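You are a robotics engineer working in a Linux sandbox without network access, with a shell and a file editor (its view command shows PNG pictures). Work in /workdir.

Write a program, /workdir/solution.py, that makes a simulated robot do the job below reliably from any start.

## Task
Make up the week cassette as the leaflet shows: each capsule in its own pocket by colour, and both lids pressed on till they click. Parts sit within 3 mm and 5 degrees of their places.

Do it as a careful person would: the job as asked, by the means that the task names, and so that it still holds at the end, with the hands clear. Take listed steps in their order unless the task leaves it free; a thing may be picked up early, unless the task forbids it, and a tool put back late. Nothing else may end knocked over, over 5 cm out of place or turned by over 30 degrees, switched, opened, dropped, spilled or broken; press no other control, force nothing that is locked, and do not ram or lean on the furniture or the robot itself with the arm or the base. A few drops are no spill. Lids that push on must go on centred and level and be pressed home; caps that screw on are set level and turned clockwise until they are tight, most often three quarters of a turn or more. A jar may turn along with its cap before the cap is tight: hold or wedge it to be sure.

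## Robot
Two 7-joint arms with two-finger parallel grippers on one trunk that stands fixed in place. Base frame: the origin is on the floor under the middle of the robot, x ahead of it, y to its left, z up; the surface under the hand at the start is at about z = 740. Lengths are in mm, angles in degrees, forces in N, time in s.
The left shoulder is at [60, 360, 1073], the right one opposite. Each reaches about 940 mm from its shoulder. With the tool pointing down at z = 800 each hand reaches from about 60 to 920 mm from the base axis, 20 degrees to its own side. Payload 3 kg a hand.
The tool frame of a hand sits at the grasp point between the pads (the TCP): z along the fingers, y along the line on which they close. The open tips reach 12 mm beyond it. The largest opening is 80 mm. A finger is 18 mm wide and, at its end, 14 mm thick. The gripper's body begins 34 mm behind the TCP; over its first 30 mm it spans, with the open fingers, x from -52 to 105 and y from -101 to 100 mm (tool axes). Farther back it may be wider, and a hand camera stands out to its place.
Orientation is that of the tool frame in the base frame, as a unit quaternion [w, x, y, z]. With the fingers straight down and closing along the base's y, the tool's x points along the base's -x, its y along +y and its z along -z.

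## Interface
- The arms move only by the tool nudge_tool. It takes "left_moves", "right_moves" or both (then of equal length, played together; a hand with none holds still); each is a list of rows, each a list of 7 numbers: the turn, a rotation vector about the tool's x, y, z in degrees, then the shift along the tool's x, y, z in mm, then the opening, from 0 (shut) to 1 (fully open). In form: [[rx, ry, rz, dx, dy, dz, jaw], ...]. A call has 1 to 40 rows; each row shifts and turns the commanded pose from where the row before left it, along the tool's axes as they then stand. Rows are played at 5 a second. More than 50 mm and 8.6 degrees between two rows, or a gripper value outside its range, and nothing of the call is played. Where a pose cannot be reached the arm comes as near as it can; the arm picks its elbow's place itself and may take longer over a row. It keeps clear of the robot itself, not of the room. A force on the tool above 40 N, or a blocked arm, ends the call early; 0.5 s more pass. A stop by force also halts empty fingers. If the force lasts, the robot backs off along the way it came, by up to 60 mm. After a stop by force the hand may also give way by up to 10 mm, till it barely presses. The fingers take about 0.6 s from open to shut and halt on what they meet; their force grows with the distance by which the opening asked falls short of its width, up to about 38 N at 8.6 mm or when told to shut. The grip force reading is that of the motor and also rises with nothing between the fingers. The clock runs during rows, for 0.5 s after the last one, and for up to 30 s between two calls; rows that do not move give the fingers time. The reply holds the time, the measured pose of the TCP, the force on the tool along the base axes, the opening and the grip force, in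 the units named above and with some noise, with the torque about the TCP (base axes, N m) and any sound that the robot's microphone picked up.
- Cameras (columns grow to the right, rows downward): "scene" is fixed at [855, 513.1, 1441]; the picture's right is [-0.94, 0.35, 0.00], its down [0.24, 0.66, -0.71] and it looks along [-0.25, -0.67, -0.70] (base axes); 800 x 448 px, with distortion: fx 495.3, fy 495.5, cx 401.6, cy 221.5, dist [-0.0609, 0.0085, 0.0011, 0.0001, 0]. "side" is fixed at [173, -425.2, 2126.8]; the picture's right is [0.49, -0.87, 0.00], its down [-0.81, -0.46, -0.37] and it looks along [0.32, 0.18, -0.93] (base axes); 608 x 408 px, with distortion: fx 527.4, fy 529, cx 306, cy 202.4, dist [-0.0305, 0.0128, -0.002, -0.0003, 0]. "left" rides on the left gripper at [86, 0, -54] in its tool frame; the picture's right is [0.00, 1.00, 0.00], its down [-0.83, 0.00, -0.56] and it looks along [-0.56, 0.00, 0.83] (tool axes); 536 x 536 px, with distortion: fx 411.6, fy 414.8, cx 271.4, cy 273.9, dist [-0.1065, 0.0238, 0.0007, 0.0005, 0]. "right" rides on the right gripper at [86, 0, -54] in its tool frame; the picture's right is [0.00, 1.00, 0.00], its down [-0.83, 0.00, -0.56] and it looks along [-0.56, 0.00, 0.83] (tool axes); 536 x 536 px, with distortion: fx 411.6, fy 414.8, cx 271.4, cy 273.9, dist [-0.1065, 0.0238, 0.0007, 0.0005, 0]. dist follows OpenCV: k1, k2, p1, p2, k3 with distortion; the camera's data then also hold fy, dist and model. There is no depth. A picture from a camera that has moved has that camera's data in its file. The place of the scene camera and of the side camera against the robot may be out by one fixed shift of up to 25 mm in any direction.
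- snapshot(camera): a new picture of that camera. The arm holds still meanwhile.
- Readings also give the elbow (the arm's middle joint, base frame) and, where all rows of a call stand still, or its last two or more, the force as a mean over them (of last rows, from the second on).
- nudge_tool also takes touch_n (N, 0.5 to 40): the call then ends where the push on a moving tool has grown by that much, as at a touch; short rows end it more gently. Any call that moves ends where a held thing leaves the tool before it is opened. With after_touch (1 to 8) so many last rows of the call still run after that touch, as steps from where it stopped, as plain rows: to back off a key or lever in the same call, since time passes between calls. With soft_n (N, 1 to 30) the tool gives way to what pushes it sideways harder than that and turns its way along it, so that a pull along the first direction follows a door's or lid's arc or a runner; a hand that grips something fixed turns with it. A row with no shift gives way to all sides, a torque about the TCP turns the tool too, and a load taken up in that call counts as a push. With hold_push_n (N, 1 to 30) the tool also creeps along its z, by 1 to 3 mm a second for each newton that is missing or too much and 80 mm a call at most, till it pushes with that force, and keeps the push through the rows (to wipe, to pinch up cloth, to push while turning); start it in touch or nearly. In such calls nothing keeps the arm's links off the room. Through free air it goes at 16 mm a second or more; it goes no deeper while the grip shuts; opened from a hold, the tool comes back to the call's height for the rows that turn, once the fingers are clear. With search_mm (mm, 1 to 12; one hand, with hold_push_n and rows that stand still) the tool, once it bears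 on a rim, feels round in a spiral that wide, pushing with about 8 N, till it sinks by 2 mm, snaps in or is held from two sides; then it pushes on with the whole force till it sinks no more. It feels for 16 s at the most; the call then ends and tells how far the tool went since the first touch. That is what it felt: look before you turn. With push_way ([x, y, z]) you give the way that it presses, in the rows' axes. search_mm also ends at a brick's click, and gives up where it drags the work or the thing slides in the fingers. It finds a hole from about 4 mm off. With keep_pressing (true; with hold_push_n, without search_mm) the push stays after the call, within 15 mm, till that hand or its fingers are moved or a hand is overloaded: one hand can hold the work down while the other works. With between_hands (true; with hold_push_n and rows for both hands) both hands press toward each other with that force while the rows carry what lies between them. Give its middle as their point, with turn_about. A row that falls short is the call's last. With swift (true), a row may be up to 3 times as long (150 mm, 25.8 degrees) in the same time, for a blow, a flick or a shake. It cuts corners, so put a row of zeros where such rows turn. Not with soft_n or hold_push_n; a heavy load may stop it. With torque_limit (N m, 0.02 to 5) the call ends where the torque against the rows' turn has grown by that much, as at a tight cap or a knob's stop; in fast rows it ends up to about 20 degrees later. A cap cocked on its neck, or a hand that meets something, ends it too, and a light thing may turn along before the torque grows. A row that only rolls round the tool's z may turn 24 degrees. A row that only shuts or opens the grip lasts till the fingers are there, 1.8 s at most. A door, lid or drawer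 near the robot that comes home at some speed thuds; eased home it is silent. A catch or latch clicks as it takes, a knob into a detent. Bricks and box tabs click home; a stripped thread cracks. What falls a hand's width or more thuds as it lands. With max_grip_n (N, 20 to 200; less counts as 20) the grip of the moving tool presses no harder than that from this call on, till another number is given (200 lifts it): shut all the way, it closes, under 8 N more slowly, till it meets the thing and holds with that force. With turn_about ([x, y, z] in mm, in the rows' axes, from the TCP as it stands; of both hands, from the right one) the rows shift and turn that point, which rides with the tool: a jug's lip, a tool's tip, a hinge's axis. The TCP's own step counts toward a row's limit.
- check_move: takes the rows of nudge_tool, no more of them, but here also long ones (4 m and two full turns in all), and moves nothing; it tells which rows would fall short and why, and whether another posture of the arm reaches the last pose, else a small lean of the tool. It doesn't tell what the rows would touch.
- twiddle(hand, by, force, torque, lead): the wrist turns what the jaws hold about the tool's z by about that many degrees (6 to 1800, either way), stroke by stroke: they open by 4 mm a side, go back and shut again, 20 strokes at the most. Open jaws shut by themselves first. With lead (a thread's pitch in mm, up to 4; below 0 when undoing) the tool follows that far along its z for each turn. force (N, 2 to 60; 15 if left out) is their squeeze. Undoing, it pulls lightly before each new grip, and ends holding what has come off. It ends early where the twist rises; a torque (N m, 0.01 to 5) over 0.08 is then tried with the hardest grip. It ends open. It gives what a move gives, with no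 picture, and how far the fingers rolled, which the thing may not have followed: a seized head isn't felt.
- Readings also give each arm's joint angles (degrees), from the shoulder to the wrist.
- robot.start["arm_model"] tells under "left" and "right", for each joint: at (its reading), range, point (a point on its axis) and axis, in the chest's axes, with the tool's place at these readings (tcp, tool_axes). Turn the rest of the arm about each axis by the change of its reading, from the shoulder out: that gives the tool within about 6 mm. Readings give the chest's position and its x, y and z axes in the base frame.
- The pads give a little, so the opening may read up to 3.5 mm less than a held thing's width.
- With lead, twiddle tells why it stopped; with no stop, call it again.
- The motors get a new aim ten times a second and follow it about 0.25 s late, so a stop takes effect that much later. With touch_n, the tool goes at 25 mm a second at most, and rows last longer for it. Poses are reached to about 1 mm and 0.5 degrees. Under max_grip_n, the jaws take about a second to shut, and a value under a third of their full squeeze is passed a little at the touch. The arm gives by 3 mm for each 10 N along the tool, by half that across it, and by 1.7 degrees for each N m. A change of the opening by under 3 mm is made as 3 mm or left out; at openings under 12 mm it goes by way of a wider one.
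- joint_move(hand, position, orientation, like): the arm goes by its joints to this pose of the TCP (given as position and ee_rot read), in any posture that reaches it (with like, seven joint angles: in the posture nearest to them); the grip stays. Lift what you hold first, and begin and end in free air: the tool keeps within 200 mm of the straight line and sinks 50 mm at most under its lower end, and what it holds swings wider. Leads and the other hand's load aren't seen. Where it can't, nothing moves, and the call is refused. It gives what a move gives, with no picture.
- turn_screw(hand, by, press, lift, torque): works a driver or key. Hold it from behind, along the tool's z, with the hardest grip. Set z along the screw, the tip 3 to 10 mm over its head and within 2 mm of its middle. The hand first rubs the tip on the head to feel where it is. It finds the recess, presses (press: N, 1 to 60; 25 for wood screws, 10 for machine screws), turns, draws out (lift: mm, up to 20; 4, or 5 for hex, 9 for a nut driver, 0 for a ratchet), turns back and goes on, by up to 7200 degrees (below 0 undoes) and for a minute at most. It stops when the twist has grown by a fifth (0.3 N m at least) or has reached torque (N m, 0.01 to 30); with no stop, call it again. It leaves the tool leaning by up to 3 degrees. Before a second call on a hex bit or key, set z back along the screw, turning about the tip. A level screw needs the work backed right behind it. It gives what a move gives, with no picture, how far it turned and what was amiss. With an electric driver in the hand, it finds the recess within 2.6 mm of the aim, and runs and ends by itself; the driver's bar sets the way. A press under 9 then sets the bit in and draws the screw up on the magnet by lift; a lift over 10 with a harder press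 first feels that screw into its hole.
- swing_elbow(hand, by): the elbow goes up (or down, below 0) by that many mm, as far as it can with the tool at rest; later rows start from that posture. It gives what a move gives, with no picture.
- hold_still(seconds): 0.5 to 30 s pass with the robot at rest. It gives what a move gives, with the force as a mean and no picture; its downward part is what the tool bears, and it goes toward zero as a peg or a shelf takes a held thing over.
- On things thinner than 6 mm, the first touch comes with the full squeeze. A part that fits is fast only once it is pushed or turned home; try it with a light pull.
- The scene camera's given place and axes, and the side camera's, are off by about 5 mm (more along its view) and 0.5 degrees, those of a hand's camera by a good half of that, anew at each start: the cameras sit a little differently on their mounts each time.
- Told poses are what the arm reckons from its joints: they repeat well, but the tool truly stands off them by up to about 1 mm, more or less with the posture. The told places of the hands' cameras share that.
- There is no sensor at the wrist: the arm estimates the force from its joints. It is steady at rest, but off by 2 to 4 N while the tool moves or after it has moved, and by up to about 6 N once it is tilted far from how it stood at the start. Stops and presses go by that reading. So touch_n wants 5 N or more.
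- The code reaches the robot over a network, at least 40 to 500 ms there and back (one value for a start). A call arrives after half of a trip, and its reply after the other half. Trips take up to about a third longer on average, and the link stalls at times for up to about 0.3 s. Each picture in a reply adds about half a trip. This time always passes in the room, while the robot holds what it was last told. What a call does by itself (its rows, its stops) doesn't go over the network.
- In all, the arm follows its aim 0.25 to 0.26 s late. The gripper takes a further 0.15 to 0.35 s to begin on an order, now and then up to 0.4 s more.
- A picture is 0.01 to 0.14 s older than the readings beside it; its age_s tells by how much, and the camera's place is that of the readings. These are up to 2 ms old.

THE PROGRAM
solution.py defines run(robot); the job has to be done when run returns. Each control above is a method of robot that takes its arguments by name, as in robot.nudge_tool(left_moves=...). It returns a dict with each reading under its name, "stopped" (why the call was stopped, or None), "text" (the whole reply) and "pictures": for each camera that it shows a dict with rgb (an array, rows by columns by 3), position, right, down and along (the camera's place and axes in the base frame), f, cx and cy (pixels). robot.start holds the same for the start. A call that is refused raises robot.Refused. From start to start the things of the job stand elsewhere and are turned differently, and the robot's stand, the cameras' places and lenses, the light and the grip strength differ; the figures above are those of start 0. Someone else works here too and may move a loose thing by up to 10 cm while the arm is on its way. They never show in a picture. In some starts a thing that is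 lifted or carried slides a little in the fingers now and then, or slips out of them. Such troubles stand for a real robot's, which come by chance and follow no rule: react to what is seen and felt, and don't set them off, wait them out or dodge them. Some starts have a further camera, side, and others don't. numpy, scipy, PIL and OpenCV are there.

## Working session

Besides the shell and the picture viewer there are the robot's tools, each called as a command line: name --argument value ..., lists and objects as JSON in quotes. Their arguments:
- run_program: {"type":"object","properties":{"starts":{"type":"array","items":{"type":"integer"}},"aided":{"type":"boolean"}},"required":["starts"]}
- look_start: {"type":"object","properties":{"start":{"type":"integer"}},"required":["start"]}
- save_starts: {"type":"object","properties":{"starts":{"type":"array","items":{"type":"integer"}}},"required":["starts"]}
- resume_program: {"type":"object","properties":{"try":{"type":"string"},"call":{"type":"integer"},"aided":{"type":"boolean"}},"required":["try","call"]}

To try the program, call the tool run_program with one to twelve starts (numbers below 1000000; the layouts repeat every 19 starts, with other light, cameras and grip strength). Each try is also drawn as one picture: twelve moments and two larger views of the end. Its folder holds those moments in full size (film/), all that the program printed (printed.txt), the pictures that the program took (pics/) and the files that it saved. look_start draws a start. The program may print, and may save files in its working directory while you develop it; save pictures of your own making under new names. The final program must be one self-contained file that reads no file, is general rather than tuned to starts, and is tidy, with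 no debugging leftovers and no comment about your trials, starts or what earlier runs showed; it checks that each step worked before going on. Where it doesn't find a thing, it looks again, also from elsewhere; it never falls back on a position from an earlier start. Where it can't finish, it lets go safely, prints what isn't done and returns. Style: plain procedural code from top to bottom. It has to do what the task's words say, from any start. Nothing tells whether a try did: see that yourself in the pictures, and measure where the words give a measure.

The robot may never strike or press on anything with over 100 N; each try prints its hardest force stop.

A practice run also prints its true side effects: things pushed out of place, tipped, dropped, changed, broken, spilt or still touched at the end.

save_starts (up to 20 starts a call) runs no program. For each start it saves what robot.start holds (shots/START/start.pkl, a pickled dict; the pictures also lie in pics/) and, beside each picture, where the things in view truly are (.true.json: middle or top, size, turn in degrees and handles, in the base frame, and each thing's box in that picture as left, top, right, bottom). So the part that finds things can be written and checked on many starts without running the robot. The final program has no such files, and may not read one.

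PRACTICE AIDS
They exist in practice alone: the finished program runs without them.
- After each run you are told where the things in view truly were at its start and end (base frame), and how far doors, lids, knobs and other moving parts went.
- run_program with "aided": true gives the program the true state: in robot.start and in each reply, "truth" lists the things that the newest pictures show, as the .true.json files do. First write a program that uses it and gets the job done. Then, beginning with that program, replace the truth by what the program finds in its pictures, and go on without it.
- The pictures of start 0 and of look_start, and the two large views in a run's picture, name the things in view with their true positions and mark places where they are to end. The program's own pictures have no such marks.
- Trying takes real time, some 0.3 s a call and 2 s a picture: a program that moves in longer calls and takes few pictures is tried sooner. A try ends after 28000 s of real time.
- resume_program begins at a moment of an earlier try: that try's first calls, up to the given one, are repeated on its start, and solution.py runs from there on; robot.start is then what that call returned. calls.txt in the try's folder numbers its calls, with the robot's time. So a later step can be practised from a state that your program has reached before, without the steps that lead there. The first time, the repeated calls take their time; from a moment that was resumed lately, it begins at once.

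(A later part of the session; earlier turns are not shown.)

```bash
cd /workdir
cat tmp/t5.py; ls runs/*/log.txt | cut -d/ -f2 | cut -d_ -f1 | uniq -c | tr '\n' ' '; python3 tmp/t5.py 032 036 037 038 039 040 042 043 056 2>&1 | cut -c1-200 | head -150
```

```text
import re,glob,sys,numpy as np
rows=[]
for f in sorted(sum([glob.glob('runs/%s_*/log.txt'%r) for r in sys.argv[1:]],[])):
    L=open(f).read().split('=== lids')
    if len(L)<2: continue
    L=L[1].split('\n'); cur=None; g=None; h=None
    for l in L:
        if l.startswith('grasp '): g=None
        m=re.search(r'held \((\S+) (\S+) (\S+) y\S+ l(\S+),(\S+)\) (\S+) \((\S+) (\S+) (\S+) y\S+ l(\S+),(\S+)\) (\S+)',l)
        if m:
            v=list(map(float,m.groups()))
            if g is None: g=v[:5]
            h=v[6:11] if v[11]>max(.6,v[5]+np.clip(.6*(1-v[5]),.07,.15)) else v[:5]
        if l.startswith('strip under lid'):
            cur=dict(run=f.split('/')[1],slide=np.round(np.subtract(h,g),1)[[0,2,4]].tolist(),pr=[],j=[]); rows.append(cur)
        if cur is not None and l.startswith('lowered'):
            cur['pr'].append(float(l.split()[3]))
        if cur is not None and 'JOLT' in l and l.split()[0] in ('lowered','pressed','eased','opened'):
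            cur['j'].append((l.split()[0][:3]+str(len(cur['pr'])),re.findall(r'JOLT (\S+)',l)))
n1=[r for r in rows if len(r['pr'])==1]; nm=[r for r in rows if len(r['pr'])>1]
def worst(r): return max([abs(int(x.split('>')[1])) for _,js in r['j'] for x in js]+[0])
print('single',len(n1),'with jolt',sum(bool(r['j']) for r in n1),'>=4',sum(worst(r)>=4 for r in n1),'>=5',sum(worst(r)>=5 for r in n1))
print('multi',len(nm),'with jolt',sum(bool(r['j']) for r in nm),'>=4',sum(worst(r)>=4 for r in nm),'>=5',sum(worst(r)>=5 for r in nm))
for r in rows:
    if len(r['pr'])>1 or r['j']: print(r['run'],r['slide'],r['pr'],r['j'])
      6 008       1 009       1 010       1 011       1 012       1 014       8 015       4 016       9 017       4 018       1 019       6 020       1 021       1 022      12 023       8 024       1 025       1 026       1 027       1 028       1 029       1 030       1 031      10 032       1 033       1 034       8 035      10 036       9 037       8 038       1 039       8 040       1 041      10 042      10 043       3 045       1 056       1 057       1 058       1 059 single 112 with jolt 10 >=4 3 >=5 2
multi 17 with jolt 6 >=4 5 >=5 2
032_start59 [1.0, 0.6, -0.1] [1.1] [('low1', ['M1:-3>-1', 'M0:-2>1', 'E1:-1>1'])]
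032_start59 [1.2, 1.5, -0.4] [1.6, 1.6, 3.0, 1.5] [('low1', ['E2:3>1'])]
032_start61 [-0.8, -5.4, 0.9] [0.8, 0.5, 2.0, 0.5] [('low2', ['M3:-3>0', 'E1:-6>-4'])]
032_start61 [2.0, 0.3, 1.2] [-0.5] [('low1', ['E5:0>3', 'E1:-4>0', 'M6:-2>0', 'E0:0>-4'])]
032_start67 [1.0, 0.7, 0.3] [0.6] [('low1', ['M1:-2>0'])]
036_start79 [-1.4, 1.6, 0.2] [2.0, 2.0, 1.9, 1.7] []
036_start79 [-0.7, -3.5, -6.0] [5.5, 5.4, 5.6, 5.3, 5.6, 5.2, 5.7, 5.3, 5.3] []
036_start79 [0.8, -0.6, 1.1] [0.8, 1.0, 4.8, 0.8] []
036_start82 [0.0, 0.0, 0.0] [1.5, 1.4] []
036_start83 [1.1, -3.1, 2.0] [0.5, 0.3, 2.4, 0.7] []
037_start87 [0.0, 0.0, 0.0] [1.5, 1.4, 5.0, 1.3] [('low1', ['M0:-1>-3', 'M1:0>3', 'M2:1>-4']), ('low4', ['M2:-4>4'])]
037_start88 [1.5, -2.9, -7.2] [-1.6] [('low1', ['M3:-1>-5', 'M2:-1>6', 'M6:3>7', 'M4:0>-2']), ('ope1', ['M4:-2>0'])]
037_start88 [0.0, 0.0, 0.0] [-0.3] [('ope1', ['E1:0>2'])]
037_start93 [1.5, 0.3, 0.0] [1.1] [('ope1', ['E5:2>-1'])]
038_start96 [0.0, 0.0, 0.0] [4.0, 0.5] []
038_start99 [0.0, 0.0, 0.0] [0.6] [('ope1', ['E5:2>0'])]
040_start103 [0.0, 0.0, 0.0] [-0.0] [('low1', ['M2:0>2', 'M0:2>0'])]
040_start104 [1.1, 0.4, -0.1] [1.8, 2.0, 5.4, 2.1] []
040_start107 [-1.2, 1.0, -3.5] [1.7, 2.0, 1.6, 2.2] []
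040_start108 [0.0, 0.0, 0.0] [1.5, 1.2] []
042_start113 [1.3, 0.5, -0.3] [1.5, 1.1] [('low1', ['M6:-3>-1', 'E6:0>-4', 'M5:3>-1']), ('low2', ['E6:-4>0'])]
042_start114 [0.0, 0.0, 0.0] [1.1] [('eas1', ['M2:1>-1', 'M1:1>-1'])]
042_start116 [0.0, 0.0, 0.0] [3.7, 0.1] []
042_start118 [0.0, 0.0, 0.0] [1.7, 1.4] [('low2', ['M0:1>5', 'E3:0>2', 'E1:1>-2', 'M1:-1>1', 'M4:-2>5'])]
043_start123 [-0.8, -3.8, -0.1] [1.9, 1.6, 1.8, 1.7] []
043_start125 [-0.3, -4.8, -2.2] [2.4, 2.3, 2.3, 2.4] [('low2', ['M4:1>6'])]
056_start131 [0.0, 0.0, 0.0] [-0.7] [('pre1', ['E3:-1>7', 'E1:0>-3', 'E4:1>-1', 'E2:1>-2', 'E5:0>3'])]
```

```bash
cd /workdir; for r in 031 057 058 059; do f=$(ls runs/${r}_*/log.txt); echo "== $f $(grep -c '^X\|X [ABC]' $f)"; grep 'X [ABC]' $f | grep -v 'down \[\] up \[\]' | cut -c1-150; done; head -c 1500 runs/031_*/log.txt; cat src/a_head.py | sed -n 1,70p
```

```text
== runs/031_start53/log.txt 0
== runs/057_start131/log.txt 90
X A -2.1 [0.5, 0.0, 6.3] down [1, 1, 1, 1] up [] 13
X B -2.0 [-0.8, 0.1, 2.2] down [1] up [] 13
X C -1.6 [-1.2, -0.4, 0.5] down [1, 1] up [] 13
X B -1.6 [-0.2, 0.2, 0.9] down [1, 1, 1, 1] up [1] 13
X C -1.9 [0.0, -1.3, 1.9] down [1, 1] up [] 13
X A -1.9 [-0.5, -0.9, 1.4] down [1] up [] 13
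X B -1.8 [0.6, -0.3, -0.1] down [1] up [] 13
X C -1.7 [0.1, -0.9, 2.0] down [1, 1, 1] up [] 13
X C -1.5 [-0.5, -1.3, 1.3] down [1, 1] up [] 13
X A -2.3 [-1.7, -1.4, 5.0] down [1] up [1] 13
X B -1.4 [-1.1, -0.7, 0.9] down [1, 1] up [] 13
X C -0.8 [-0.5, 0.2, 0.2] down [1] up [] 13
X B -1.6 [-0.3, 0.1, 1.8] down [1, 1, 1] up [] 13
X A -1.9 [-0.2, -0.8, 1.9] down [1, 1] up [1] 13
X B -2.1 [0.8, -0.7, 0.3] down [1] up [] 13
X A -2.2 [-0.4, -0.6, 5.2] down [1] up [1] 13
X B -1.7 [-0.4, -0.6, 0.0] down [1, 1, 1, 1] up [] 13
X C -1.7 [-0.5, 0.0, 1.2] down [1, 1, 1, 1] up [] 13
X A -2.1 [-3.5, -1.7, 5.2] down [] up [1, 1] 13
X B -1.8 [0.0, -0.4, 1.0] down [1, 1] up [] 13
X C -1.8 [-0.7, -1.0, 0.3] down [1, 1, 1] up [] 13
X A -1.8 [0.3, -0.3, 1.6] down [1, 1] up [] 13
X C -1.9 [-0.8, -0.7, 0.7] down [1, 1, 1, 1, 1] up [] 13
X A -1.9 [-0.1, -0.2, 1.2] down [1, 1, 1] up [] 13
X B -1.9 [-1.0, 0.0, -0.2] down [1, 1, 1] up [] 13
X C -1.9 [-0.4, -0.1, 0.8] down [1, 1] up [] 13
X A -2.1 [-0.1, -0.3, 6.0] down [1] up [1, 1] 13
X B -1.7 [1.7, 0.4, 0.4] down [1, 1] up [] 13
X C -1.6 [0.0, -0.5, -0.1] down [1, 1] up [] 13
X A -2.0 [1.0, -0.4, 0.8] down [1, 1, 1, 1] up [] 13
X B -1.7 [0.3, -0.6, 0.9] down [1, 1, 1, 1] up [] 13
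X C -2.0 [-0.3, -0.3, 0.4] down [1, 1] up [] 13
X A -1.9 [0.5, -0.4, 1.5] down [1, 1] up [] 13
X B -2.1 [0.1, -0.7, 3.9] down [1, 1, 1, 1] up [] 13
X A -2.1 [-0.7, -0.8, 1.6] down [1, 1, 1] up [] 13
X B -1.4 [0.9, 0.0, 1.4] down [1, 1, 1] up [] 13
X B -1.6 [-0.1, 0.0, -0.2] down [1] up [] 13
X C -1.0 [0.1, -0.3, 1.1] down [1, 1, 1] up [] 13
X A -2.1 [1.6, 0.0, 1.5] down [1] up [] 13
X B -1.5 [-0.1, 0.4, -0.5] down [1] up [] 13
X A -2.0 [-0.4, -0.6, 1.4] down [1, 1] up [] 13
X B -1.3 [-0.5, 0.2, 1.4] down [1] up [1] 13
X B -2.0 [-0.6, -0.5, 0.5] down [] up [1] 13
X C -1.8 [0.1, -0.3, 0.9] down [1] up [] 13
X A -2.0 [0.6, 0.0, 0.5] down [1, 1] up [] 13
X B -1.9 [-0.9, -0.2, 1.2] down [1, 1] up [] 13
X C -1.8 [0.7, -0.5, 2.1] down [1, 1] up [] 13
X A -1.8 [-0.3, -1.2, 1.9] down [1, 1] up [] 13
X B -0.9 [-0.7, -0.5, 0.2] down [1] up [] 13
X C -1.9 [0.0, -0.3, 1.9] down [1] up [] 13
X C -1.8 [0.9, 0.1, 2.0] down [1, 1, 1, 1] up [] 13
X B -1.0 [0.8, -0.5, 1.1] down [1] up [] 13
X C -1.3 [-0.1, -0.6, 0.8] down [1] up [] 13
X A -1.9 [0.3, 0.1, 1.6] down [1, 1] up [] 13
X C -1.8 [-3.2, -0.7, 1.0] down [1, 1, 1, 1] up [1, 1] 13
== runs/058_start118/log.txt 75
X B [1.9 0.4] 2.5 [-2.8, 0.4, 3.6] down [2] up [] 13
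X A [-0.5  0.8] 2.2 [-0.4, 0.1, 0.5] down [3] up [] 13
X B [1.9 0.4] 1.7 [-1.6, 0.5, 4.3] down [2] up [] 13
== runs/059_start53/log.txt 150
X B [ 2.  -0.4] 0.2 [-0.3, -2.7, 2.9] down [2, 2, 2, 5] up [] 13
X C [-0.6 -0.6] -0.5 [1.1, -0.4, 4.4] down [4, 4] up [] 13
X B [ 0.5 -0.1] -0.4 [-0.6, -1.6, 5.1] down [2, 4] up [] 13
X A [-0.2 -0.2] -0.6 [0.1, -2.2, 3.0] down [4, 4] up [] 13
X A [0.1 0.1] -1.1 [0.2, -1.6, 8.1] down [2, 3] up [] 13
=== lids
   #1 part (735.9 -348.6 747.8 y83.2 l0.5,-1.1) 1.14 T[676 -97 755 y-33 t0]
   #2 part (735.3 -348.8 749.1 y83.4 l1.1,-1.8) 1.04 T[676 -97 755 y-33 t0]
settle 0.72 0.47
grasp (0.1 -0.1 1.1 y0.1 l-0.0,-0.5)
   #3 held (4.4 0.0 -16.0 y0.0 l0.0,0.5) 0.81 (1.2 0.1 -12.6 y0.0 l0.1,1.7) 0.95
   #4 held (1.2 0.1 -12.6 y0.0 l0.1,1.7) 0.99 (1.2 0.1 -12.7 y0.1 l0.1,1.6) 0.99
   #5 held (1.2 0.1 -12.6 y0.0 l0.1,1.7) 0.98 (1.4 -0.5 -15.6 y0.4 l-0.1,-0.1) 0.91
cassette (695.0 -74.9 754.5 y-33.5 l-0.1,0.1) 0.92 0.55 pol 0.92 first 1.84 T[695 -74 747 y-34 t0]
strip under lid (0.0 0.0 0.0 y0.1 l0.0,0.0) 0.88 
settle 0.61 0.17
stopped right in row 11 (right hand): touch (711.8 -49.9 780.0 y146.6 l1.3,1.2)
settle 0.43 0.66
stopped right in row 11 (right hand): touch (712.9 -50.0 779.9 y146.6 l1.4,1.2)
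settle 0.3 0.16
stopped right in row 10 (right hand): touch (713.9 -50.7 780.0 y146.5 l1.1,1.3)
settle 0.86 0.18
stopped right in row 10 (right hand): touch (713.8 -50.6 780.1 y146.5 l1.2,1.4)
SW 1.3 (1.4 -0.1 0.9) (0.4 -0.6 0.8) (-0.8 -0.6 1.0) (-0.6 -0.6 1.0)
stopped right in row 23 (right hand): touch (711.9 -49.8 780.2 y146.5 l1.2,1.4)
stopped right in row 22 (right hand): touch (712.9 -50.3 779.8 y146.5 l1.2,1.4)
stopped right in row 22 (right hand): touch (713.6 -50.7 780.0 y146.5 l1.2,1.4)
stopped right in row 23 (right hand): touch (713.3 -50.5 780.1 y146.5 l1.1,1.3)
SW 0.5 (1.4 -0.2 1.1) (0.3 -0.3 0.7) (-0.5 -0.4 0.9) (-0.2 -0.4 1.0)
settle 0.98 0.4
stopped right in row 10 (righ"""Make up the week cassette as the leaflet shows: strips, morning capsules, evening capsules, lids.

Lengths are in mm, angles in degrees, and a pose is a 4 x 4 matrix.  The frame of the cassette, the mat, a strip
or a lid lies in the middle of its top, with z up and x along it, away from the tab.  The frame of a capsule lies
in its middle, with x along it.  The frame of a hand lies at the grasp point, with z up the fingers, y along the
line on which they close and the camera on the side of -x.
"""
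from contextlib import suppress

import cv2
import numpy as np
from scipy.spatial.transform import Rotation

TABLE = 740.0
WORK_AREA = (300, 950, -760, 480)
UP = np.array([0.0, 0.0, 1.0])

CASSETTE, STRIP, POCKET, LID, HANDLE = (96, 62), (80, 19), (8.4, 15.9), (83, 21.7), (16, 6)  # half sizes
MAT, SHEET = (140, 135), (210, 148.5)
CASSETTE_HEIGHT, STRIP_HEIGHT, LID_HEIGHT, HANDLE_HEIGHT = 14.0, 18.0, 7.5, 11.9
RIM_HEIGHT, RIM_WIDTH, MAT_FLOOR = 8.0, 4.0, 4.0
CAPSULE_RADIUS, CAPSULE_CORE = 4.7, 7.9
STRIP_SEAT, LID_SEAT, CAPSULE_SEAT = 10.0, 2.0, -6.0  # height of each over the top of what takes it
FLOORS = (4, 0, 8, 14, 24)  # heights on which a loose strip or lid may rest: tray, table, rim, cassette, strips
ROWS = {"morning": 30.0, "evening": -30.0}
POCKETS = 22.0 * np.arange(-3, 4)
DRAWING_SCALE, DRAWING_PLACE = 0.718, 126.0  # the picture from above, right of the sheet's middle

HUES = {"red": 6, "evening": 132, "green": 242, "morning": 280}  # as angles in the plane of log(R / G) and log(B / G)
CONTRAST_AXES = np.array([(0.25, 1, -0.5), (0.25, 0, 1), (0.25, -1, -0.5)])  # shade counts less than hue

TOOL_AXES = np.diag([-1.0, 1.0, -1.0, 1.0])
SIDES = {"left": 1, "right": -1}
FINGER_TIP, FINGER_WIDTH, FINGER_THICKNESS = 12.4, 18.0, 14.0
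HAND_CORNERS = np.array([(-105, 0, 34), (-105, 35, 34), (-32, 101, 34), (32, 101, 34), (52, 30, 34), (52, 0, 34),
                         (9, 30, -12), (-9, 30, -12)])
HAND_HULL = np.vstack([np.linspace(HAND_CORNERS[:-1], HAND_CORNERS[1:], 6).reshape(-1, 3) * (1, side, 1)
                       for side in (1, -1)])
GRIP_FORCE = 20
RESTING_JOINTS = (10, -5, 0, 130, 0, 55, 0)  # of the left arm
TURN_COSTS = (0, 0.7, 2.5, 16, 18, 16, 12)  # of taking a capsule with the hand turned from it by 0, 15, ... 90 degrees
```

```bash
cd /workdir; cat > tmp/t6.py <<'EOF'
import re,glob,sys,numpy as np
R=[]
for f in sorted(sum([glob.glob('runs/%s_*/log.txt'%r) for r in sys.argv[1:]],[])):
    L=open(f).read().split('=== lids')
    if len(L)<2: continue
    pr=[]
    for l in L[1].split('\n'):
        if l.startswith('strip under lid'): pr=[]
        if l.startswith('lowered'): pr.append(float(l.split()[3]))
        m=re.match(r'pressed (\S+) (\S+) \[(\S+), (\S+), (\S+)\]',l)
        if m and pr: R.append((int(f.split('start')[1].split('/')[0]),pr[0],min(pr),*map(float,m.groups()),'JOLT' in l))
R=np.array(R); print(len(R))
print('first height',np.histogram(R[:,1],np.arange(-2,5,.5)))
print('lowest mean sd',R[:,2].mean(),R[:,2].std())
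print('commanded',np.unique(R[:,3],return_counts=True))
print('descent',np.histogram(R[:,4],np.arange(0,8,.5)))
print('force z',np.histogram(R[:,7],np.arange(0,45,5)))
print('lateral',np.percentile(np.hypot(R[:,5],R[:,6]),[10,50,90,100]))
print(R[R[:,4]>3.0])
EOF
python3 tmp/t6.py 032 035 036 037 038 040 042 043 056
```

```text
143
first height (array([ 1,  0,  1, 15, 28, 53, 28, 10,  2,  0,  0,  1,  3]), array([-2. , -1.5, -1. , -0.5,  0. ,  0.5,  1. ,  1.5,  2. ,  2.5,  3. ,
        3.5,  4. ,  4.5]))
lowest mean sd 0.7132867132867133 1.2106888614314135
commanded (array([ 0. ,  5.7,  7.6,  9.5, 11.4, 13.3, 15.2, 17.1, 19. , 20.9]), array([ 1,  4, 27, 38, 24,  9, 19, 10, 10,  1]))
descent (array([ 1,  0, 46, 47,  9,  2,  4, 12, 13,  8,  1,  0,  0,  0,  0]), array([0. , 0.5, 1. , 1.5, 2. , 2.5, 3. , 3.5, 4. , 4.5, 5. , 5.5, 6. ,
       6.5, 7. , 7.5]))
force z (array([ 1,  1, 14, 42, 46, 29, 10,  0]), array([ 0,  5, 10, 15, 20, 25, 30, 35, 40]))
lateral [ 3.88809343  7.12530701 11.19342738 18.20109887]
[[ 6.00e+01  0.00e+00  0.00e+00  1.71e+01  4.10e+00 -1.34e+01 -2.70e+00
   2.93e+01  0.00e+00]
 [ 6.10e+01  8.00e-01  5.00e-01  1.33e+01  3.80e+00 -9.20e+00 -9.00e-01
   2.44e+01  0.00e+00]
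 [ 6.20e+01  8.00e-01  8.00e-01  1.90e+01  3.60e+00 -9.10e+00 -6.20e+00
   2.84e+01  0.00e+00]
 [ 6.30e+01  6.00e-01  6.00e-01  1.52e+01  3.80e+00 -7.50e+00  4.00e-01
   2.41e+01  0.00e+00]
 [ 6.60e+01  1.00e+00  1.00e+00  1.71e+01  4.60e+00 -1.15e+01 -3.40e+00
   3.16e+01  0.00e+00]
 [ 6.70e+01  6.00e-01  6.00e-01  1.52e+01  4.10e+00 -7.90e+00 -8.00e-01
   2.69e+01  0.00e+00]
 [ 7.10e+01  7.00e-01  7.00e-01  1.71e+01  4.10e+00 -5.90e+00 -9.00e-01
   2.39e+01  0.00e+00]
 [ 7.30e+01 -1.00e-01 -1.00e-01  1.71e+01  3.30e+00 -7.40e+00 -1.10e+00
   3.18e+01  0.00e+00]
 [ 7.30e+01  3.00e-01  3.00e-01  1.90e+01  4.70e+00 -8.10e+00  1.00e-01
   3.31e+01  0.00e+00]
 [ 7.40e+01  5.00e-01  5.00e-01  1.90e+01  4.00e+00 -8.10e+00 -1.00e+00
   2.83e+01  0.00e+00]
 [ 7.50e+01  4.00e-01  4.00e-01  1.52e+01  4.40e+00 -4.80e+00 -3.40e+00
   2.51e+01  0.00e+00]
 [ 7.70e+01  5.00e-01  5.00e-01  1.33e+01  4.10e+00 -7.00e+00 -4.30e+00
   2.42e+01  0.00e+00]
 [ 7.70e+01  1.00e-01  1.00e-01  1.52e+01  3.70e+00 -9.50e+00 -4.20e+00
   2.57e+01  0.00e+00]
 [ 7.80e+01  1.20e+00  1.20e+00  1.90e+01  4.20e+00 -1.40e+01 -4.30e+00
   3.33e+01  0.00e+00]
 [ 8.40e+01  8.00e-01  8.00e-01  1.52e+01  3.90e+00 -8.80e+00 -5.90e+00
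   2.61e+01  0.00e+00]
 [ 8.80e+01 -1.60e+00 -1.60e+00  1.14e+01  3.70e+00 -8.80e+00 -1.40e+00
   2.10e+01  0.00e+00]
 [ 8.80e+01 -3.00e-01 -3.00e-01  1.71e+01  3.70e+00 -7.20e+00  4.00e-01
   2.79e+01  0.00e+00]
 [ 8.90e+01  4.00e-01  4.00e-01  1.14e+01  3.20e+00 -8.70e+00 -5.50e+00
   1.79e+01  0.00e+00]
 [ 9.30e+01  1.10e+00  1.10e+00  1.90e+01  4.00e+00 -8.10e+00 -5.20e+00
   3.07e+01  0.00e+00]
 [ 9.40e+01 -5.00e-01 -5.00e-01  1.71e+01  3.50e+00 -1.31e+01 -4.40e+00
   3.27e+01  0.00e+00]
 [ 9.50e+01  7.00e-01  7.00e-01  1.90e+01  3.60e+00 -1.78e+01 -3.80e+00
   3.49e+01  0.00e+00]
 [ 9.50e+01  8.00e-01  8.00e-01  1.52e+01  4.30e+00 -1.00e+01 -4.40e+00
   2.36e+01  0.00e+00]
 [ 8.80e+01  8.00e-01  8.00e-01  1.52e+01  4.50e+00 -5.90e+00  3.00e-01
   2.63e+01  0.00e+00]
 [ 9.60e+01  4.00e-01  4.00e-01  1.71e+01  3.90e+00 -8.90e+00 -6.30e+00
   3.18e+01  0.00e+00]
 [ 9.60e+01  4.00e+00  5.00e-01  1.71e+01  4.70e+00 -8.50e+00 -5.10e+00
   2.81e+01  0.00e+00]
 [ 9.90e+01  6.00e-01  6.00e-01  1.52e+01  3.20e+00 -1.04e+01 -3.30e+00
   2.53e+01  0.00e+00]
 [ 1.03e+02  6.00e-01  6.00e-01  1.52e+01  3.60e+00 -3.60e+00 -5.80e+00
   2.50e+01  0.00e+00]
 [ 1.05e+02  4.00e-01  4.00e-01  1.52e+01  4.40e+00 -9.60e+00 -3.50e+00
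   2.65e+01  0.00e+00]
 [ 1.06e+02  4.00e-01  4.00e-01  1.52e+01  3.50e+00 -6.30e+00 -1.20e+00
   2.34e+01  0.00e+00]
 [ 1.16e+02  3.70e+00  1.00e-01  1.90e+01  4.20e+00 -1.21e+01 -6.30e+00
   3.11e+01  0.00e+00]
 [ 1.18e+02  1.70e+00  1.40e+00  1.71e+01  5.20e+00 -9.00e+00 -5.20e+00
   2.71e+01  0.00e+00]
 [ 1.18e+02  6.00e-01  6.00e-01  1.90e+01  4.50e+00 -1.04e+01 -3.00e+00
   2.85e+01  0.00e+00]
 [ 1.19e+02  1.00e+00  1.00e+00  1.90e+01  4.30e+00 -1.15e+01 -4.50e+00
   2.90e+01  0.00e+00]
 [ 1.20e+02  9.00e-01  9.00e-01  1.52e+01  4.60e+00 -5.90e+00 -1.70e+00
   2.31e+01  0.00e+00]
 [ 1.27e+02  2.00e-01  2.00e-01  1.52e+01  4.70e+00 -4.00e+00 -1.70e+00
   2.86e+01  0.00e+00]
 [ 1.28e+02  9.00e-01  9.00e-01  2.09e+01  4.70e+00 -1.11e+01 -4.70e+00
   2.96e+01  0.00e+00]
 [ 1.29e+02  8.00e-01  8.00e-01  1.71e+01  4.40e+00 -5.80e+00 -2.70e+00
   2.59e+01  0.00e+00]
 [ 1.31e+02 -7.00e-01 -7.00e-01  1.52e+01  3.40e+00 -4.70e+00 -4.80e+00
   2.21e+01  1.00e+00]]
```

```bash
cd /workdir; cat > solution.py <<'EOF'
def run(robot):
    r = robot.start
    print(r["right_position"], r["right_force"], r["right_width"], r.get("heard"))
EOF
```

```text
(no output)
```

resume_program --try "060_start143" --call 457

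```text
start 143: the program ran to its end; ended at 791 s after 0 calls; force stops 0; side effects: week lid morning is still touched; picture: runs/063_start143/film.png
truly, at the start (base frame, mm): week cassette middle [608.0, -145.0, 747.0], turned 179.0 degrees; morning strip middle [574.0, -487.0, 753.0], turned -84.0 degrees; moringa capsule middle [582.0, 179.0, 749.0], turned -1.0 degrees; beetroot capsule middle [702.0, 177.0, 749.0], turned 6.0 degrees; moringa capsule middle [563.0, 146.0, 749.0], turned 148.0 degrees; beetroot capsule middle [699.0, 117.0, 749.0], turned -119.0 degrees; moringa capsule middle [580.0, 35.0, 750.0], turned 111.0 degrees; calcium capsule middle [744.0, 183.0, 749.0], turned -138.0 degrees; calcium capsule middle [771.0, 115.0, 749.0], turned 95.0 degrees; evening strip middle [639.0, -455.0, 753.0], turned -86.0 degrees; black seed capsule middle [661.0, 244.0, 749.0], turned -34.0 degrees; calcium capsule middle [738.0, 270.0, 749.0], turned -67.0 degrees; black seed capsule middle [642.0, 178.0, 749.0], turned -8.0 degrees; beetroot capsule middle [703.0, 227.0, 749.0], turned -8.0 degrees; black seed capsule middle [633.0, 144.0, 749.0], turned 33.0 degrees; moringa capsule middle [460.0, 216.0, 745.0], turned 173.0 degrees
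truly, at the end (base frame, mm): week cassette middle [610.0, -145.0, 747.0], turned 179.0 degrees; morning strip middle [614.0, -175.0, 755.0], turned 179.0 degrees; moringa capsule middle [588.0, -174.0, 758.0], turned -91.0 degrees; beetroot capsule middle [612.0, -116.0, 758.0], turned -93.0 degrees; moringa capsule middle [677.0, -177.0, 758.0], turned 89.0 degrees; beetroot capsule middle [610.0, -174.0, 758.0], turned -84.0 degrees; moringa capsule middle [566.0, -114.0, 758.0], turned 89.0 degrees; calcium capsule middle [566.0, -174.0, 758.0], turned -91.0 degrees; calcium capsule middle [544.0, -173.0, 758.0], turned 83.0 degrees; evening strip middle [615.0, -115.0, 755.0], turned 179.0 degrees; black seed capsule middle [634.0, -114.0, 758.0], turned -89.0 degrees; calcium capsule middle [655.0, -116.0, 758.0], turned -90.0 degrees; black seed capsule middle [589.0, -116.0, 758.0], turned -94.0 degrees; beetroot capsule middle [654.0, -177.0, 758.0], turned -92.0 degrees; black seed capsule middle [544.0, -115.0, 758.0], turned 89.0 degrees; moringa capsule middle [633.0, -175.0, 758.0], turned 89.0 degrees
[606.2, -114.4, 788.0] [0.5, -0.5, 0.9] 10.8 None
```

```bash
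cd /workdir; cp tmp/final_v14.py solution.py
```

```text
(no output)
```

```bash
cd /workdir; sed -n 1,135p src/i_caps.py
```

```text
# ---------------------------------------------------------------- capsules

def capsule_distance(frame, points):
    """How far points lie from a capsule's skin, seen from above."""
    return box_distance(frame, (CAPSULE_CORE, 0), points) - CAPSULE_RADIUS


def ground_height(work, points, skip, margin=1.4):
    """The height of the highest thing at or right beside each point; the capsule skip is left out."""
    height = np.full(points.shape[:-1], TABLE)
    if work["mat"] is not None:
        distance = box_distance(work["mat"], np.subtract(MAT, 10), points) - 10
        height[distance < margin] = TABLE + RIM_HEIGHT
        height[distance < -RIM_WIDTH - margin] = TABLE + MAT_FLOOR
    boxes = footprints(work) + [(work["cassette"] @ seat_of(name), STRIP) for name in work["seated"]]
    boxes += [(raised(lid, HANDLE_HEIGHT), HANDLE) for lid in work["lids"]]
    for frame, half in boxes:
        height = np.maximum(height, np.where(box_distance(frame, half, points) < margin, frame[2, 3], 0))
    low, high = points.reshape(-1, 3).min(axis=0) - 20, points.reshape(-1, 3).max(axis=0) + 20
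    for other in work["capsules"]:
        if other is not skip and np.all((low < other["pose"][:3, 3])[:2] & (other["pose"][:3, 3] < high)[:2]):
            near = capsule_distance(other["pose"], points) < margin + 1
            height = np.maximum(height, np.where(near, other["pose"][2, 3] + CAPSULE_RADIUS, 0))
    return height


def finger_soles(shut, opening):
    """Points of the fingers' ends on their way between two openings, in the frame of the hand."""
    reach = np.linspace(shut / 2, opening / 2 + FINGER_THICKNESS, 9)
    return grid(np.linspace(-0.5, 0.5, 5) * FINGER_WIDTH, np.concatenate([reach, -reach]), -FINGER_TIP)


def plan_grasp(work, hand, capsule, near_yaw=None):
    """The best way to take a capsule past the rim and its neighbours: by its sides and deep, where there is room.

    Returns its cost, the hand's pose and the opening.
    """
    centre, options = capsule["pose"][:3, 3], []
    misses = [yaw_of(miss) for other, miss in work["misses"]
              if other == hand and np.linalg.norm(miss[:2, 3] - centre[:2]) < 12]
    along_walls = [wrap(yaw_of(work[key]) + side - yaw_of(capsule["pose"]), 180)
                   for key in ("mat", "cassette") for side in (0, 90)]
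    for turn in [*range(-75, 105, 15), *along_walls]:
        extent = 2 * (CAPSULE_RADIUS + CAPSULE_CORE * abs(np.sin(np.radians(turn))))
        for yaw in yaw_of(capsule["pose"]) + turn + np.array([0, 180]):
            if near_yaw is not None and abs(wrap(yaw - near_yaw)) > 20:
                continue
            base_cost = np.interp(abs(turn), range(0, 105, 15), TURN_COSTS)
            base_cost += sum(2 + 3 * (abs(wrap(miss - yaw, 180)) < 35) for miss in misses)
            for lean in leanings(work, hand, capsule["pose"]):
                frame = pose(centre, yaw, lean) @ pose((0, 0, FINGER_TIP))
                cost = base_cost + strain(work, hand, raised(frame, -3))
                for play_room in (4.5, 2.5) if cost < np.inf else ():
                    shifts = grid((0, 3, -3, 6, -6, 7.3, -7.3), (0, play_room - 2, 2 - play_room), 0)
                    opening = extent + 2 * play_room
                    soles = carry(frame, finger_soles(extent, opening) + shifts[:, None])
                    options.append((cost + (4.5 - play_room) / 2, frame, opening, shifts, soles))
    if not options:
        return np.inf, None, work["opening"][hand]
    soles = np.array([option[4] for option in options])
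    clearance = 0.6 - 0.4 * min(len(misses), 2)
    depths = np.minimum((soles[..., 2] - ground_height(work, soles, capsule)).min(axis=2) - clearance, 3.8)
    costs = np.array([cost + shifts[:, 0] ** 2 / 12 + np.abs(shifts[:, 1]) / 3 for cost, _, _, shifts, _ in options])
    costs += np.minimum(2.5 * (3.8 - depths) ** 2, 10 - depths) + 20 * np.minimum(depths, 0) ** 2
    best, place = np.unravel_index(np.argmin(costs), costs.shape)
    _, frame, opening, shifts, _ = options[best]
    return costs[best, place], frame @ pose(shifts[place] - depths[best, place] * UP), opening


def plan_release(work, hand, held, place, yaws):
    """The cost and the pose of a hand that holds the capsule over a place, along one of the yaws, tips just clear."""
    options = []
    for yaw in yaws:
        for lean in leanings(work, hand, place):
            frame = pose((0, 0, 0), yaw - yaw_of(held), lean)
            lowest = carry(frame, finger_soles(0, 34))[:, 2].min()
            frame[:3, 3] = place[:3, 3] - carry(frame, held[:3, 3]) * (1, 1, 0) - lowest * UP
            options.append((strain(work, hand, frame), frame))
    return min(options, key=lambda option: option[0])


def pocket_pose(work, name, index):
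    return work["cassette"] @ seat_of(name) @ pose((POCKETS[index], 0, 0), 90)


def plan_filling(work, hand, held, name, index):
    pocket = raised(pocket_pose(work, name, index), 1.5)
    return plan_release(work, hand, held, pocket, yaw_of(pocket) + np.array([0, 180]))


def forget(work, capsule):
    work["capsules"] = [other for other in work["capsules"] if other is not capsule]


def close_in_on(work, hand, capsule):
    """Bring the hand over a capsule, looking twice on the way.  Returns the capsule as seen from there, or None."""
    work["opening"][hand] = 40
    if not travel(work, hand, raised(plan_grasp(work, hand, capsule)[1], 70)):
        return None
    first = look(work, hand)
    note_capsules(work, [without_sheet(work, first)])
    near = [other for other in work["capsules"] if np.linalg.norm(other["pose"][:2, 3] - capsule["pose"][:2, 3]) < 12]
    alike = [other for other in near if other["colour"] == capsule["colour"]]
    if alike:
        capsule = alike[0]
    elif len(apart([capsule] + near)) > len(near):
        work["capsules"].append(capsule)
    else:
        return None
    _, grasp, work["opening"][hand] = plan_grasp(work, hand, capsule)
    if grasp is None or not move(work, hand, raised(grasp, 70), raised(grasp, 24)):
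        return None
    second = look(work, hand)
    starts = [capsule["pose"] @ pose(shift) for shift in grid((0, 3, -3), (0, 3, -3), 0)]
    frame, share, _ = best_fit([first, second], capsule_outline, starts, (3, 3, 1, 0.01, 3, 8), (3, 1.5, 1), 0.85)
    LOG('capsule', hand, capsule["colour"], PS(frame), round(share, 2), TRUE(work, 'capsule', frame), '' if alike else 'UNSEEN')  #DBG
    if share < 0.7 or not alike and judge_capsule(second, frame)[0] != capsule["colour"]:
        forget(work, capsule)
        return None
    if abs(frame[2, 3] - capsule["pose"][2, 3]) < 1.8:
        frame = pose((*frame[:2, 3], capsule["pose"][2, 3]), yaw_of(frame))
        frame, _, _ = fit_outline([second], capsule_outline, frame, (3, 3, 0.01, 0.01, 0.01, 8), (2, 1.5, 1))
    capsule["pose"] = frame
    return capsule


def pick_capsule(work, hand, capsule):
    """Take up the capsule under the hand.  Returns its pose in the hand, or None."""
    _, grasp, opening = plan_grasp(work, hand, capsule, yaw_of(hand_pose(work, hand)))
    if grasp is None:
        return None
    LOG('  grasp', PS(inverse(capsule["pose"]) @ grasp), 'open', round(opening, 1))  #DBG
    work["opening"][hand] = opening
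    if not move(work, hand, raised(grasp, 13)) or not settle(work, hand, raised(grasp, 13), 0.7):
```

```bash
cd /workdir; grep -n "^def " src/g_survey.py src/e_search.py | cut -c1-140; sed -n '/^def take_stock/,/^def [a-z_]*(.*NOPE/p' src/g_survey.py | head -90; sed -n '/^def capsule_colour/,/^def find_capsules/p;/^def find_capsules/,/^$/p' src/*.py | head -120
```

```text
src/g_survey.py:4:def area_around(point, half):
src/g_survey.py:8:def overhead(work, hand, point, height, yaw=0.0):
src/g_survey.py:18:def look_around(work, hand, point, round_number):
src/g_survey.py:28:def survey(work, round_number):
src/g_survey.py:54:def read_leaflet(work):
src/g_survey.py:69:def footprints(work):
src/g_survey.py:76:def without_sheet(work, view):
src/g_survey.py:86:def is_known_lid(work, lid):
src/g_survey.py:92:def loose_lids(work, views, area):
src/g_survey.py:97:def note_parts(work, views):
src/g_survey.py:116:def floor_under(work, point):
src/g_survey.py:121:def is_gone(view, capsule):
src/g_survey.py:130:def note_capsules(work, views):
src/g_survey.py:146:def track_cassette(work, views):
src/g_survey.py:164:def find_cassette_again(work, hand, held=None):
src/g_survey.py:178:def take_stock(work, round_number):
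src/e_search.py:4:def plane_points(area, step, z):
src/e_search.py:9:def edge_field(views, points, faint):
src/e_search.py:24:def search(views, outline, z, area, step, turn_step, least, faint=0.2):
src/e_search.py:47:def colour_at(views, points):
src/e_search.py:57:def pad_colour(view, opening):
src/e_search.py:62:def find_gain(pictures, mount, opening):
src/e_search.py:68:def hue_of(colour, least=0.18):
src/e_search.py:76:def strip_colour(views, frame):
src/e_search.py:83:def capsule_colour(colour, ground, least=0.18):
src/e_search.py:91:def has_tab(view, strip):
src/e_search.py:103:def relief(views, strips):
src/e_search.py:116:def find_cassette(views, area, seated):
src/e_search.py:134:def sunk(frame, half, height):
src/e_search.py:139:def fit_resting(views, outline, guess, half, height):
src/e_search.py:155:def merit_of(fit):
src/e_search.py:159:def fit_strip(views, guess):
src/e_search.py:163:def find_strip(views, area, name):
src/e_search.py:175:def mottling(views, strip):
src/e_search.py:188:def find_tipped_strip(views, area, name):
src/e_search.py:203:def paleness(views, lid):
src/e_search.py:220:def stark(views):
src/e_search.py:225:def fit_lid(views, guess):
src/e_search.py:231:def find_lids(views, area):
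src/e_search.py:245:def hue_only(views):
src/e_search.py:250:def find_mat(views, area):
src/e_search.py:259:def judge_capsule(view, frame):
src/e_search.py:275:def find_capsules(view, area, z):
src/e_search.py:286:def capsule_skew(view, frame):
src/e_search.py:298:def apart(capsules):
src/e_search.py:307:def find_sheet(first, second):
src/e_search.py:342:def read_drawing(views, sheet):
def take_stock(work, round_number):
    """Survey the table.  Tells whether all that is still needed was seen."""
    views = survey(work, round_number)
    if len(work["mount"]) < len(SIDES):
        return False
    if work["plan"] is None and not read_leaflet(work):
        return False
    views = [without_sheet(work, view) for view in views]
    note_parts(work, views)
    note_capsules(work, views)
    LOG('capsules', *[c["colour"][0:3] + str(c["pose"][:2, 3].round().astype(int)) for c in work["capsules"]])  #DBG
    wanted = [colour for name in ROWS for index, colour in enumerate(work["plan"][name])
              if (name, index) not in work["filled"]]
    loose = [capsule["colour"] for capsule in work["capsules"]]
    return (work["cassette"] is not None and work["mat"] is not None
            and len(work["strips"]) + len(work["seated"]) == len(work["lids"]) + len(work["closed"]) == len(ROWS)
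            and all(loose.count(colour) >= wanted.count(colour) for colour in wanted))

def capsule_colour(colour, ground, least=0.18):
    """The name of a capsule's colour, black being darker than the ground; None for a colour that no capsule has."""
    hue = hue_of(colour, least)
    if hue == "grey":
        return "black" if colour.mean() < ground.mean() else "white"
    return None if hue in ROWS else hue


def has_tab(view, strip):
    """Whether the end of a strip that lies toward -x in this frame has the tab; None where it is not seen."""
    top = colour_at([view], carry(strip, grid((-78, -77), np.arange(-12, 13, 3), 0)))
    tab, *flanks = [colour_at([view], carry(strip, grid((-86, -85, -84), y + np.arange(-2, 3), -13)))
                    for y in (0, 13, -13)]
    if any(colour is None for colour in (top, tab, *flanks)):
        return None
    top, tab, ground = (np.log(colour[0] / colour[2]) for colour in (top, tab, np.mean(flanks, axis=0)))
    LOG('tab', np.array([top, tab, ground]))  #DBG
    return (tab - ground) * (top - ground) > 0.6 * (top - ground) ** 2


def relief(views, strips):
    """How surely the pockets of strips at these poses lie darker than their rims, from -1 to 1."""
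    rims, walls = (np.vstack([rectangle(x, 0, 0, *np.add(POCKET, grow), 4 + grow, 3.0) for x in POCKETS])[:, :3]
                   for grow in (1.3, -1.3))
    steps = []
    for view in views:
        for strip in strips:
            pixels = np.array([project(view, carry(strip, points)) for points in (rims, walls)])
            rim, wall = np.log(sample(view["rgb"], pixels) + 1).mean(axis=2)
            steps += list((rim - wall)[is_free(view, pixels[0]) & is_free(view, pixels[1])])
    return np.clip(5 * np.array(steps), -1, 1).mean() if steps else 0.0


def find_cassette(views, area, seated):
    """The cassette's pose, told from its outline, the colours of its bays and the pockets of the seated strips."""
    def outline(eye):
        return cassette_outline(eye, seated)

    best = (1.2 if seated else 0.8, None)
    for guess in search(views, cassette_outline, TABLE + CASSETTE_HEIGHT, area, 1.5, 3, 0.2)[:4]:
        for start in (guess, guess @ pose(yaw=180)):
            bays = [strip_colour(views, start @ pose((0, y, 0))) for y in ROWS.values()]
            matches = sum(bay == name for bay, name in zip(bays, ROWS))
            if matches and matches + bays.count(None) == len(ROWS):
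                frame, share, _ = fit_outline(views, outline, start, (5, 5, 1, 0.1, 0.1, 3), (5, 3, 2, 1.5))
                merit = share + 0.2 * matches + relief(views, [frame @ seat_of(name) for name in seated])
                DBS.setdefault('cm', []).append((round(merit, 2), frame))  #DBG
                best = max(best, (merit, frame), key=merit_of)
    return best[1]


def sunk(frame, half, height):
    """How far the lowest corner of a box lies under the table's top."""
    return TABLE - carry(frame, grid((-half[0], half[0]), (-half[1], half[1]), -height))[:, 2].min()


def fit_resting(views, outline, guess, half, height):
    """Fit a strip or lid that looks like a level guess, be it flat or leaning on something.  Returns merit and pose."""
    views = [view for view in views if is_free(view, project(view, carry(guess, grid((-40, 0, 40), 0, 0)))).any()]
    best = (0.0, guess)
    for lean in [(roll, tip) for roll in (0, 12, -12, 24, -24) for tip in (0, 5, -5) if views]:
        sight = min((view["camera"][:3, 3] - guess[:3, 3] for view in views), key=np.linalg.norm)
        tipped = guess @ pose(lean=lean)
        for lift in np.array(FLOORS) + sunk(tipped, half, height):
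            if abs(lift) < 9 and best[0] < 0.85:
                start = shifted(tipped, sight * lift / sight[2])
                frame, share, _ = fit_outline(views, outline, start, (3, 3, 2, 4, 2, 3), (4, 2, 1.2, 1))
                merit = share - 0.03 * max(0, sunk(frame, half, height) - 1) - np.linalg.norm(lean_of(frame)) / 400
                best = max(best, (merit, frame), key=merit_of)
    return best


def merit_of(fit):
    return fit[0]


def fit_strip(views, guess):
    return fit_resting(views, strip_outline, guess, STRIP, STRIP_HEIGHT)


def find_strip(views, area, name):
    """The pose of a loose strip that stands on its base, on the table or on something; None if it is not seen."""
    best = (0.55, None)
    for floor in (2, 9, 16, 23):
        guesses = search(views, strip_outline, TABLE + floor + STRIP_HEIGHT, area, 1.5, 3, 0.35)[:20]
        for guess in [guess for guess in guesses if strip_colour(views, guess) == name][:2]:
            if best[0] < 0.8:
                best = max(best, fit_strip(views, guess), key=merit_of)
    LOG('strip', name, round(best[0], 2), end=' ')  #DBG
    return best[1]


def mottling(views, strip):
    """Above zero if this face of a strip shows pockets, below zero if it is plain, zero if it is not seen."""
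    marks = []
    for view in views:
        pixels = project(view, carry(strip, grid(np.arange(-66, 67, 2), 8, 0)))
        seen = is_free(view, pixels)
        if unit(carry(inverse(strip), view["camera"][:3, 3]))[2] > 0.2 and seen.mean() > 0.5:
            shade = np.log(sample(view["rgb"], pixels[seen][None])[0].mean(axis=1))
            marks.append(np.mean(np.abs(shade[4:] - shade[:-4])) - 0.05)
    LOG('mottling', np.array(marks), end=' ')  #DBG
    return np.mean(marks) if marks else 0.0


def find_tipped_strip(views, area, name):
    """The pose of a strip that lies on its side; None if it is not seen."""
    def outline(eye):
        return box_outline(eye, 0, STRIP[0], STRIP_HEIGHT / 2, 4, 2 * STRIP[1])

    for guess in search(views, outline, TABLE + 2 + 2 * STRIP[1], area, 1.5, 3, 0.5)[:8]:
        if strip_colour(views, guess) == name:
            side, share, _ = fit_outline(views, outline, guess, (3, 3, 3, 0.5, 0.5, 3), (4, 2, 1.5))
            LOG('on side', PS(side), round(share, 2), end=' ')  #DBG
            if share > 0.7:
                faces = [side @ pose(yaw=yaw) @ pose((0, STRIP_HEIGHT / 2, -STRIP[1]), 0, (-90, 0)) for yaw in (0, 180)]
                return max(faces, key=lambda face: mottling(views, face))
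    return None
```

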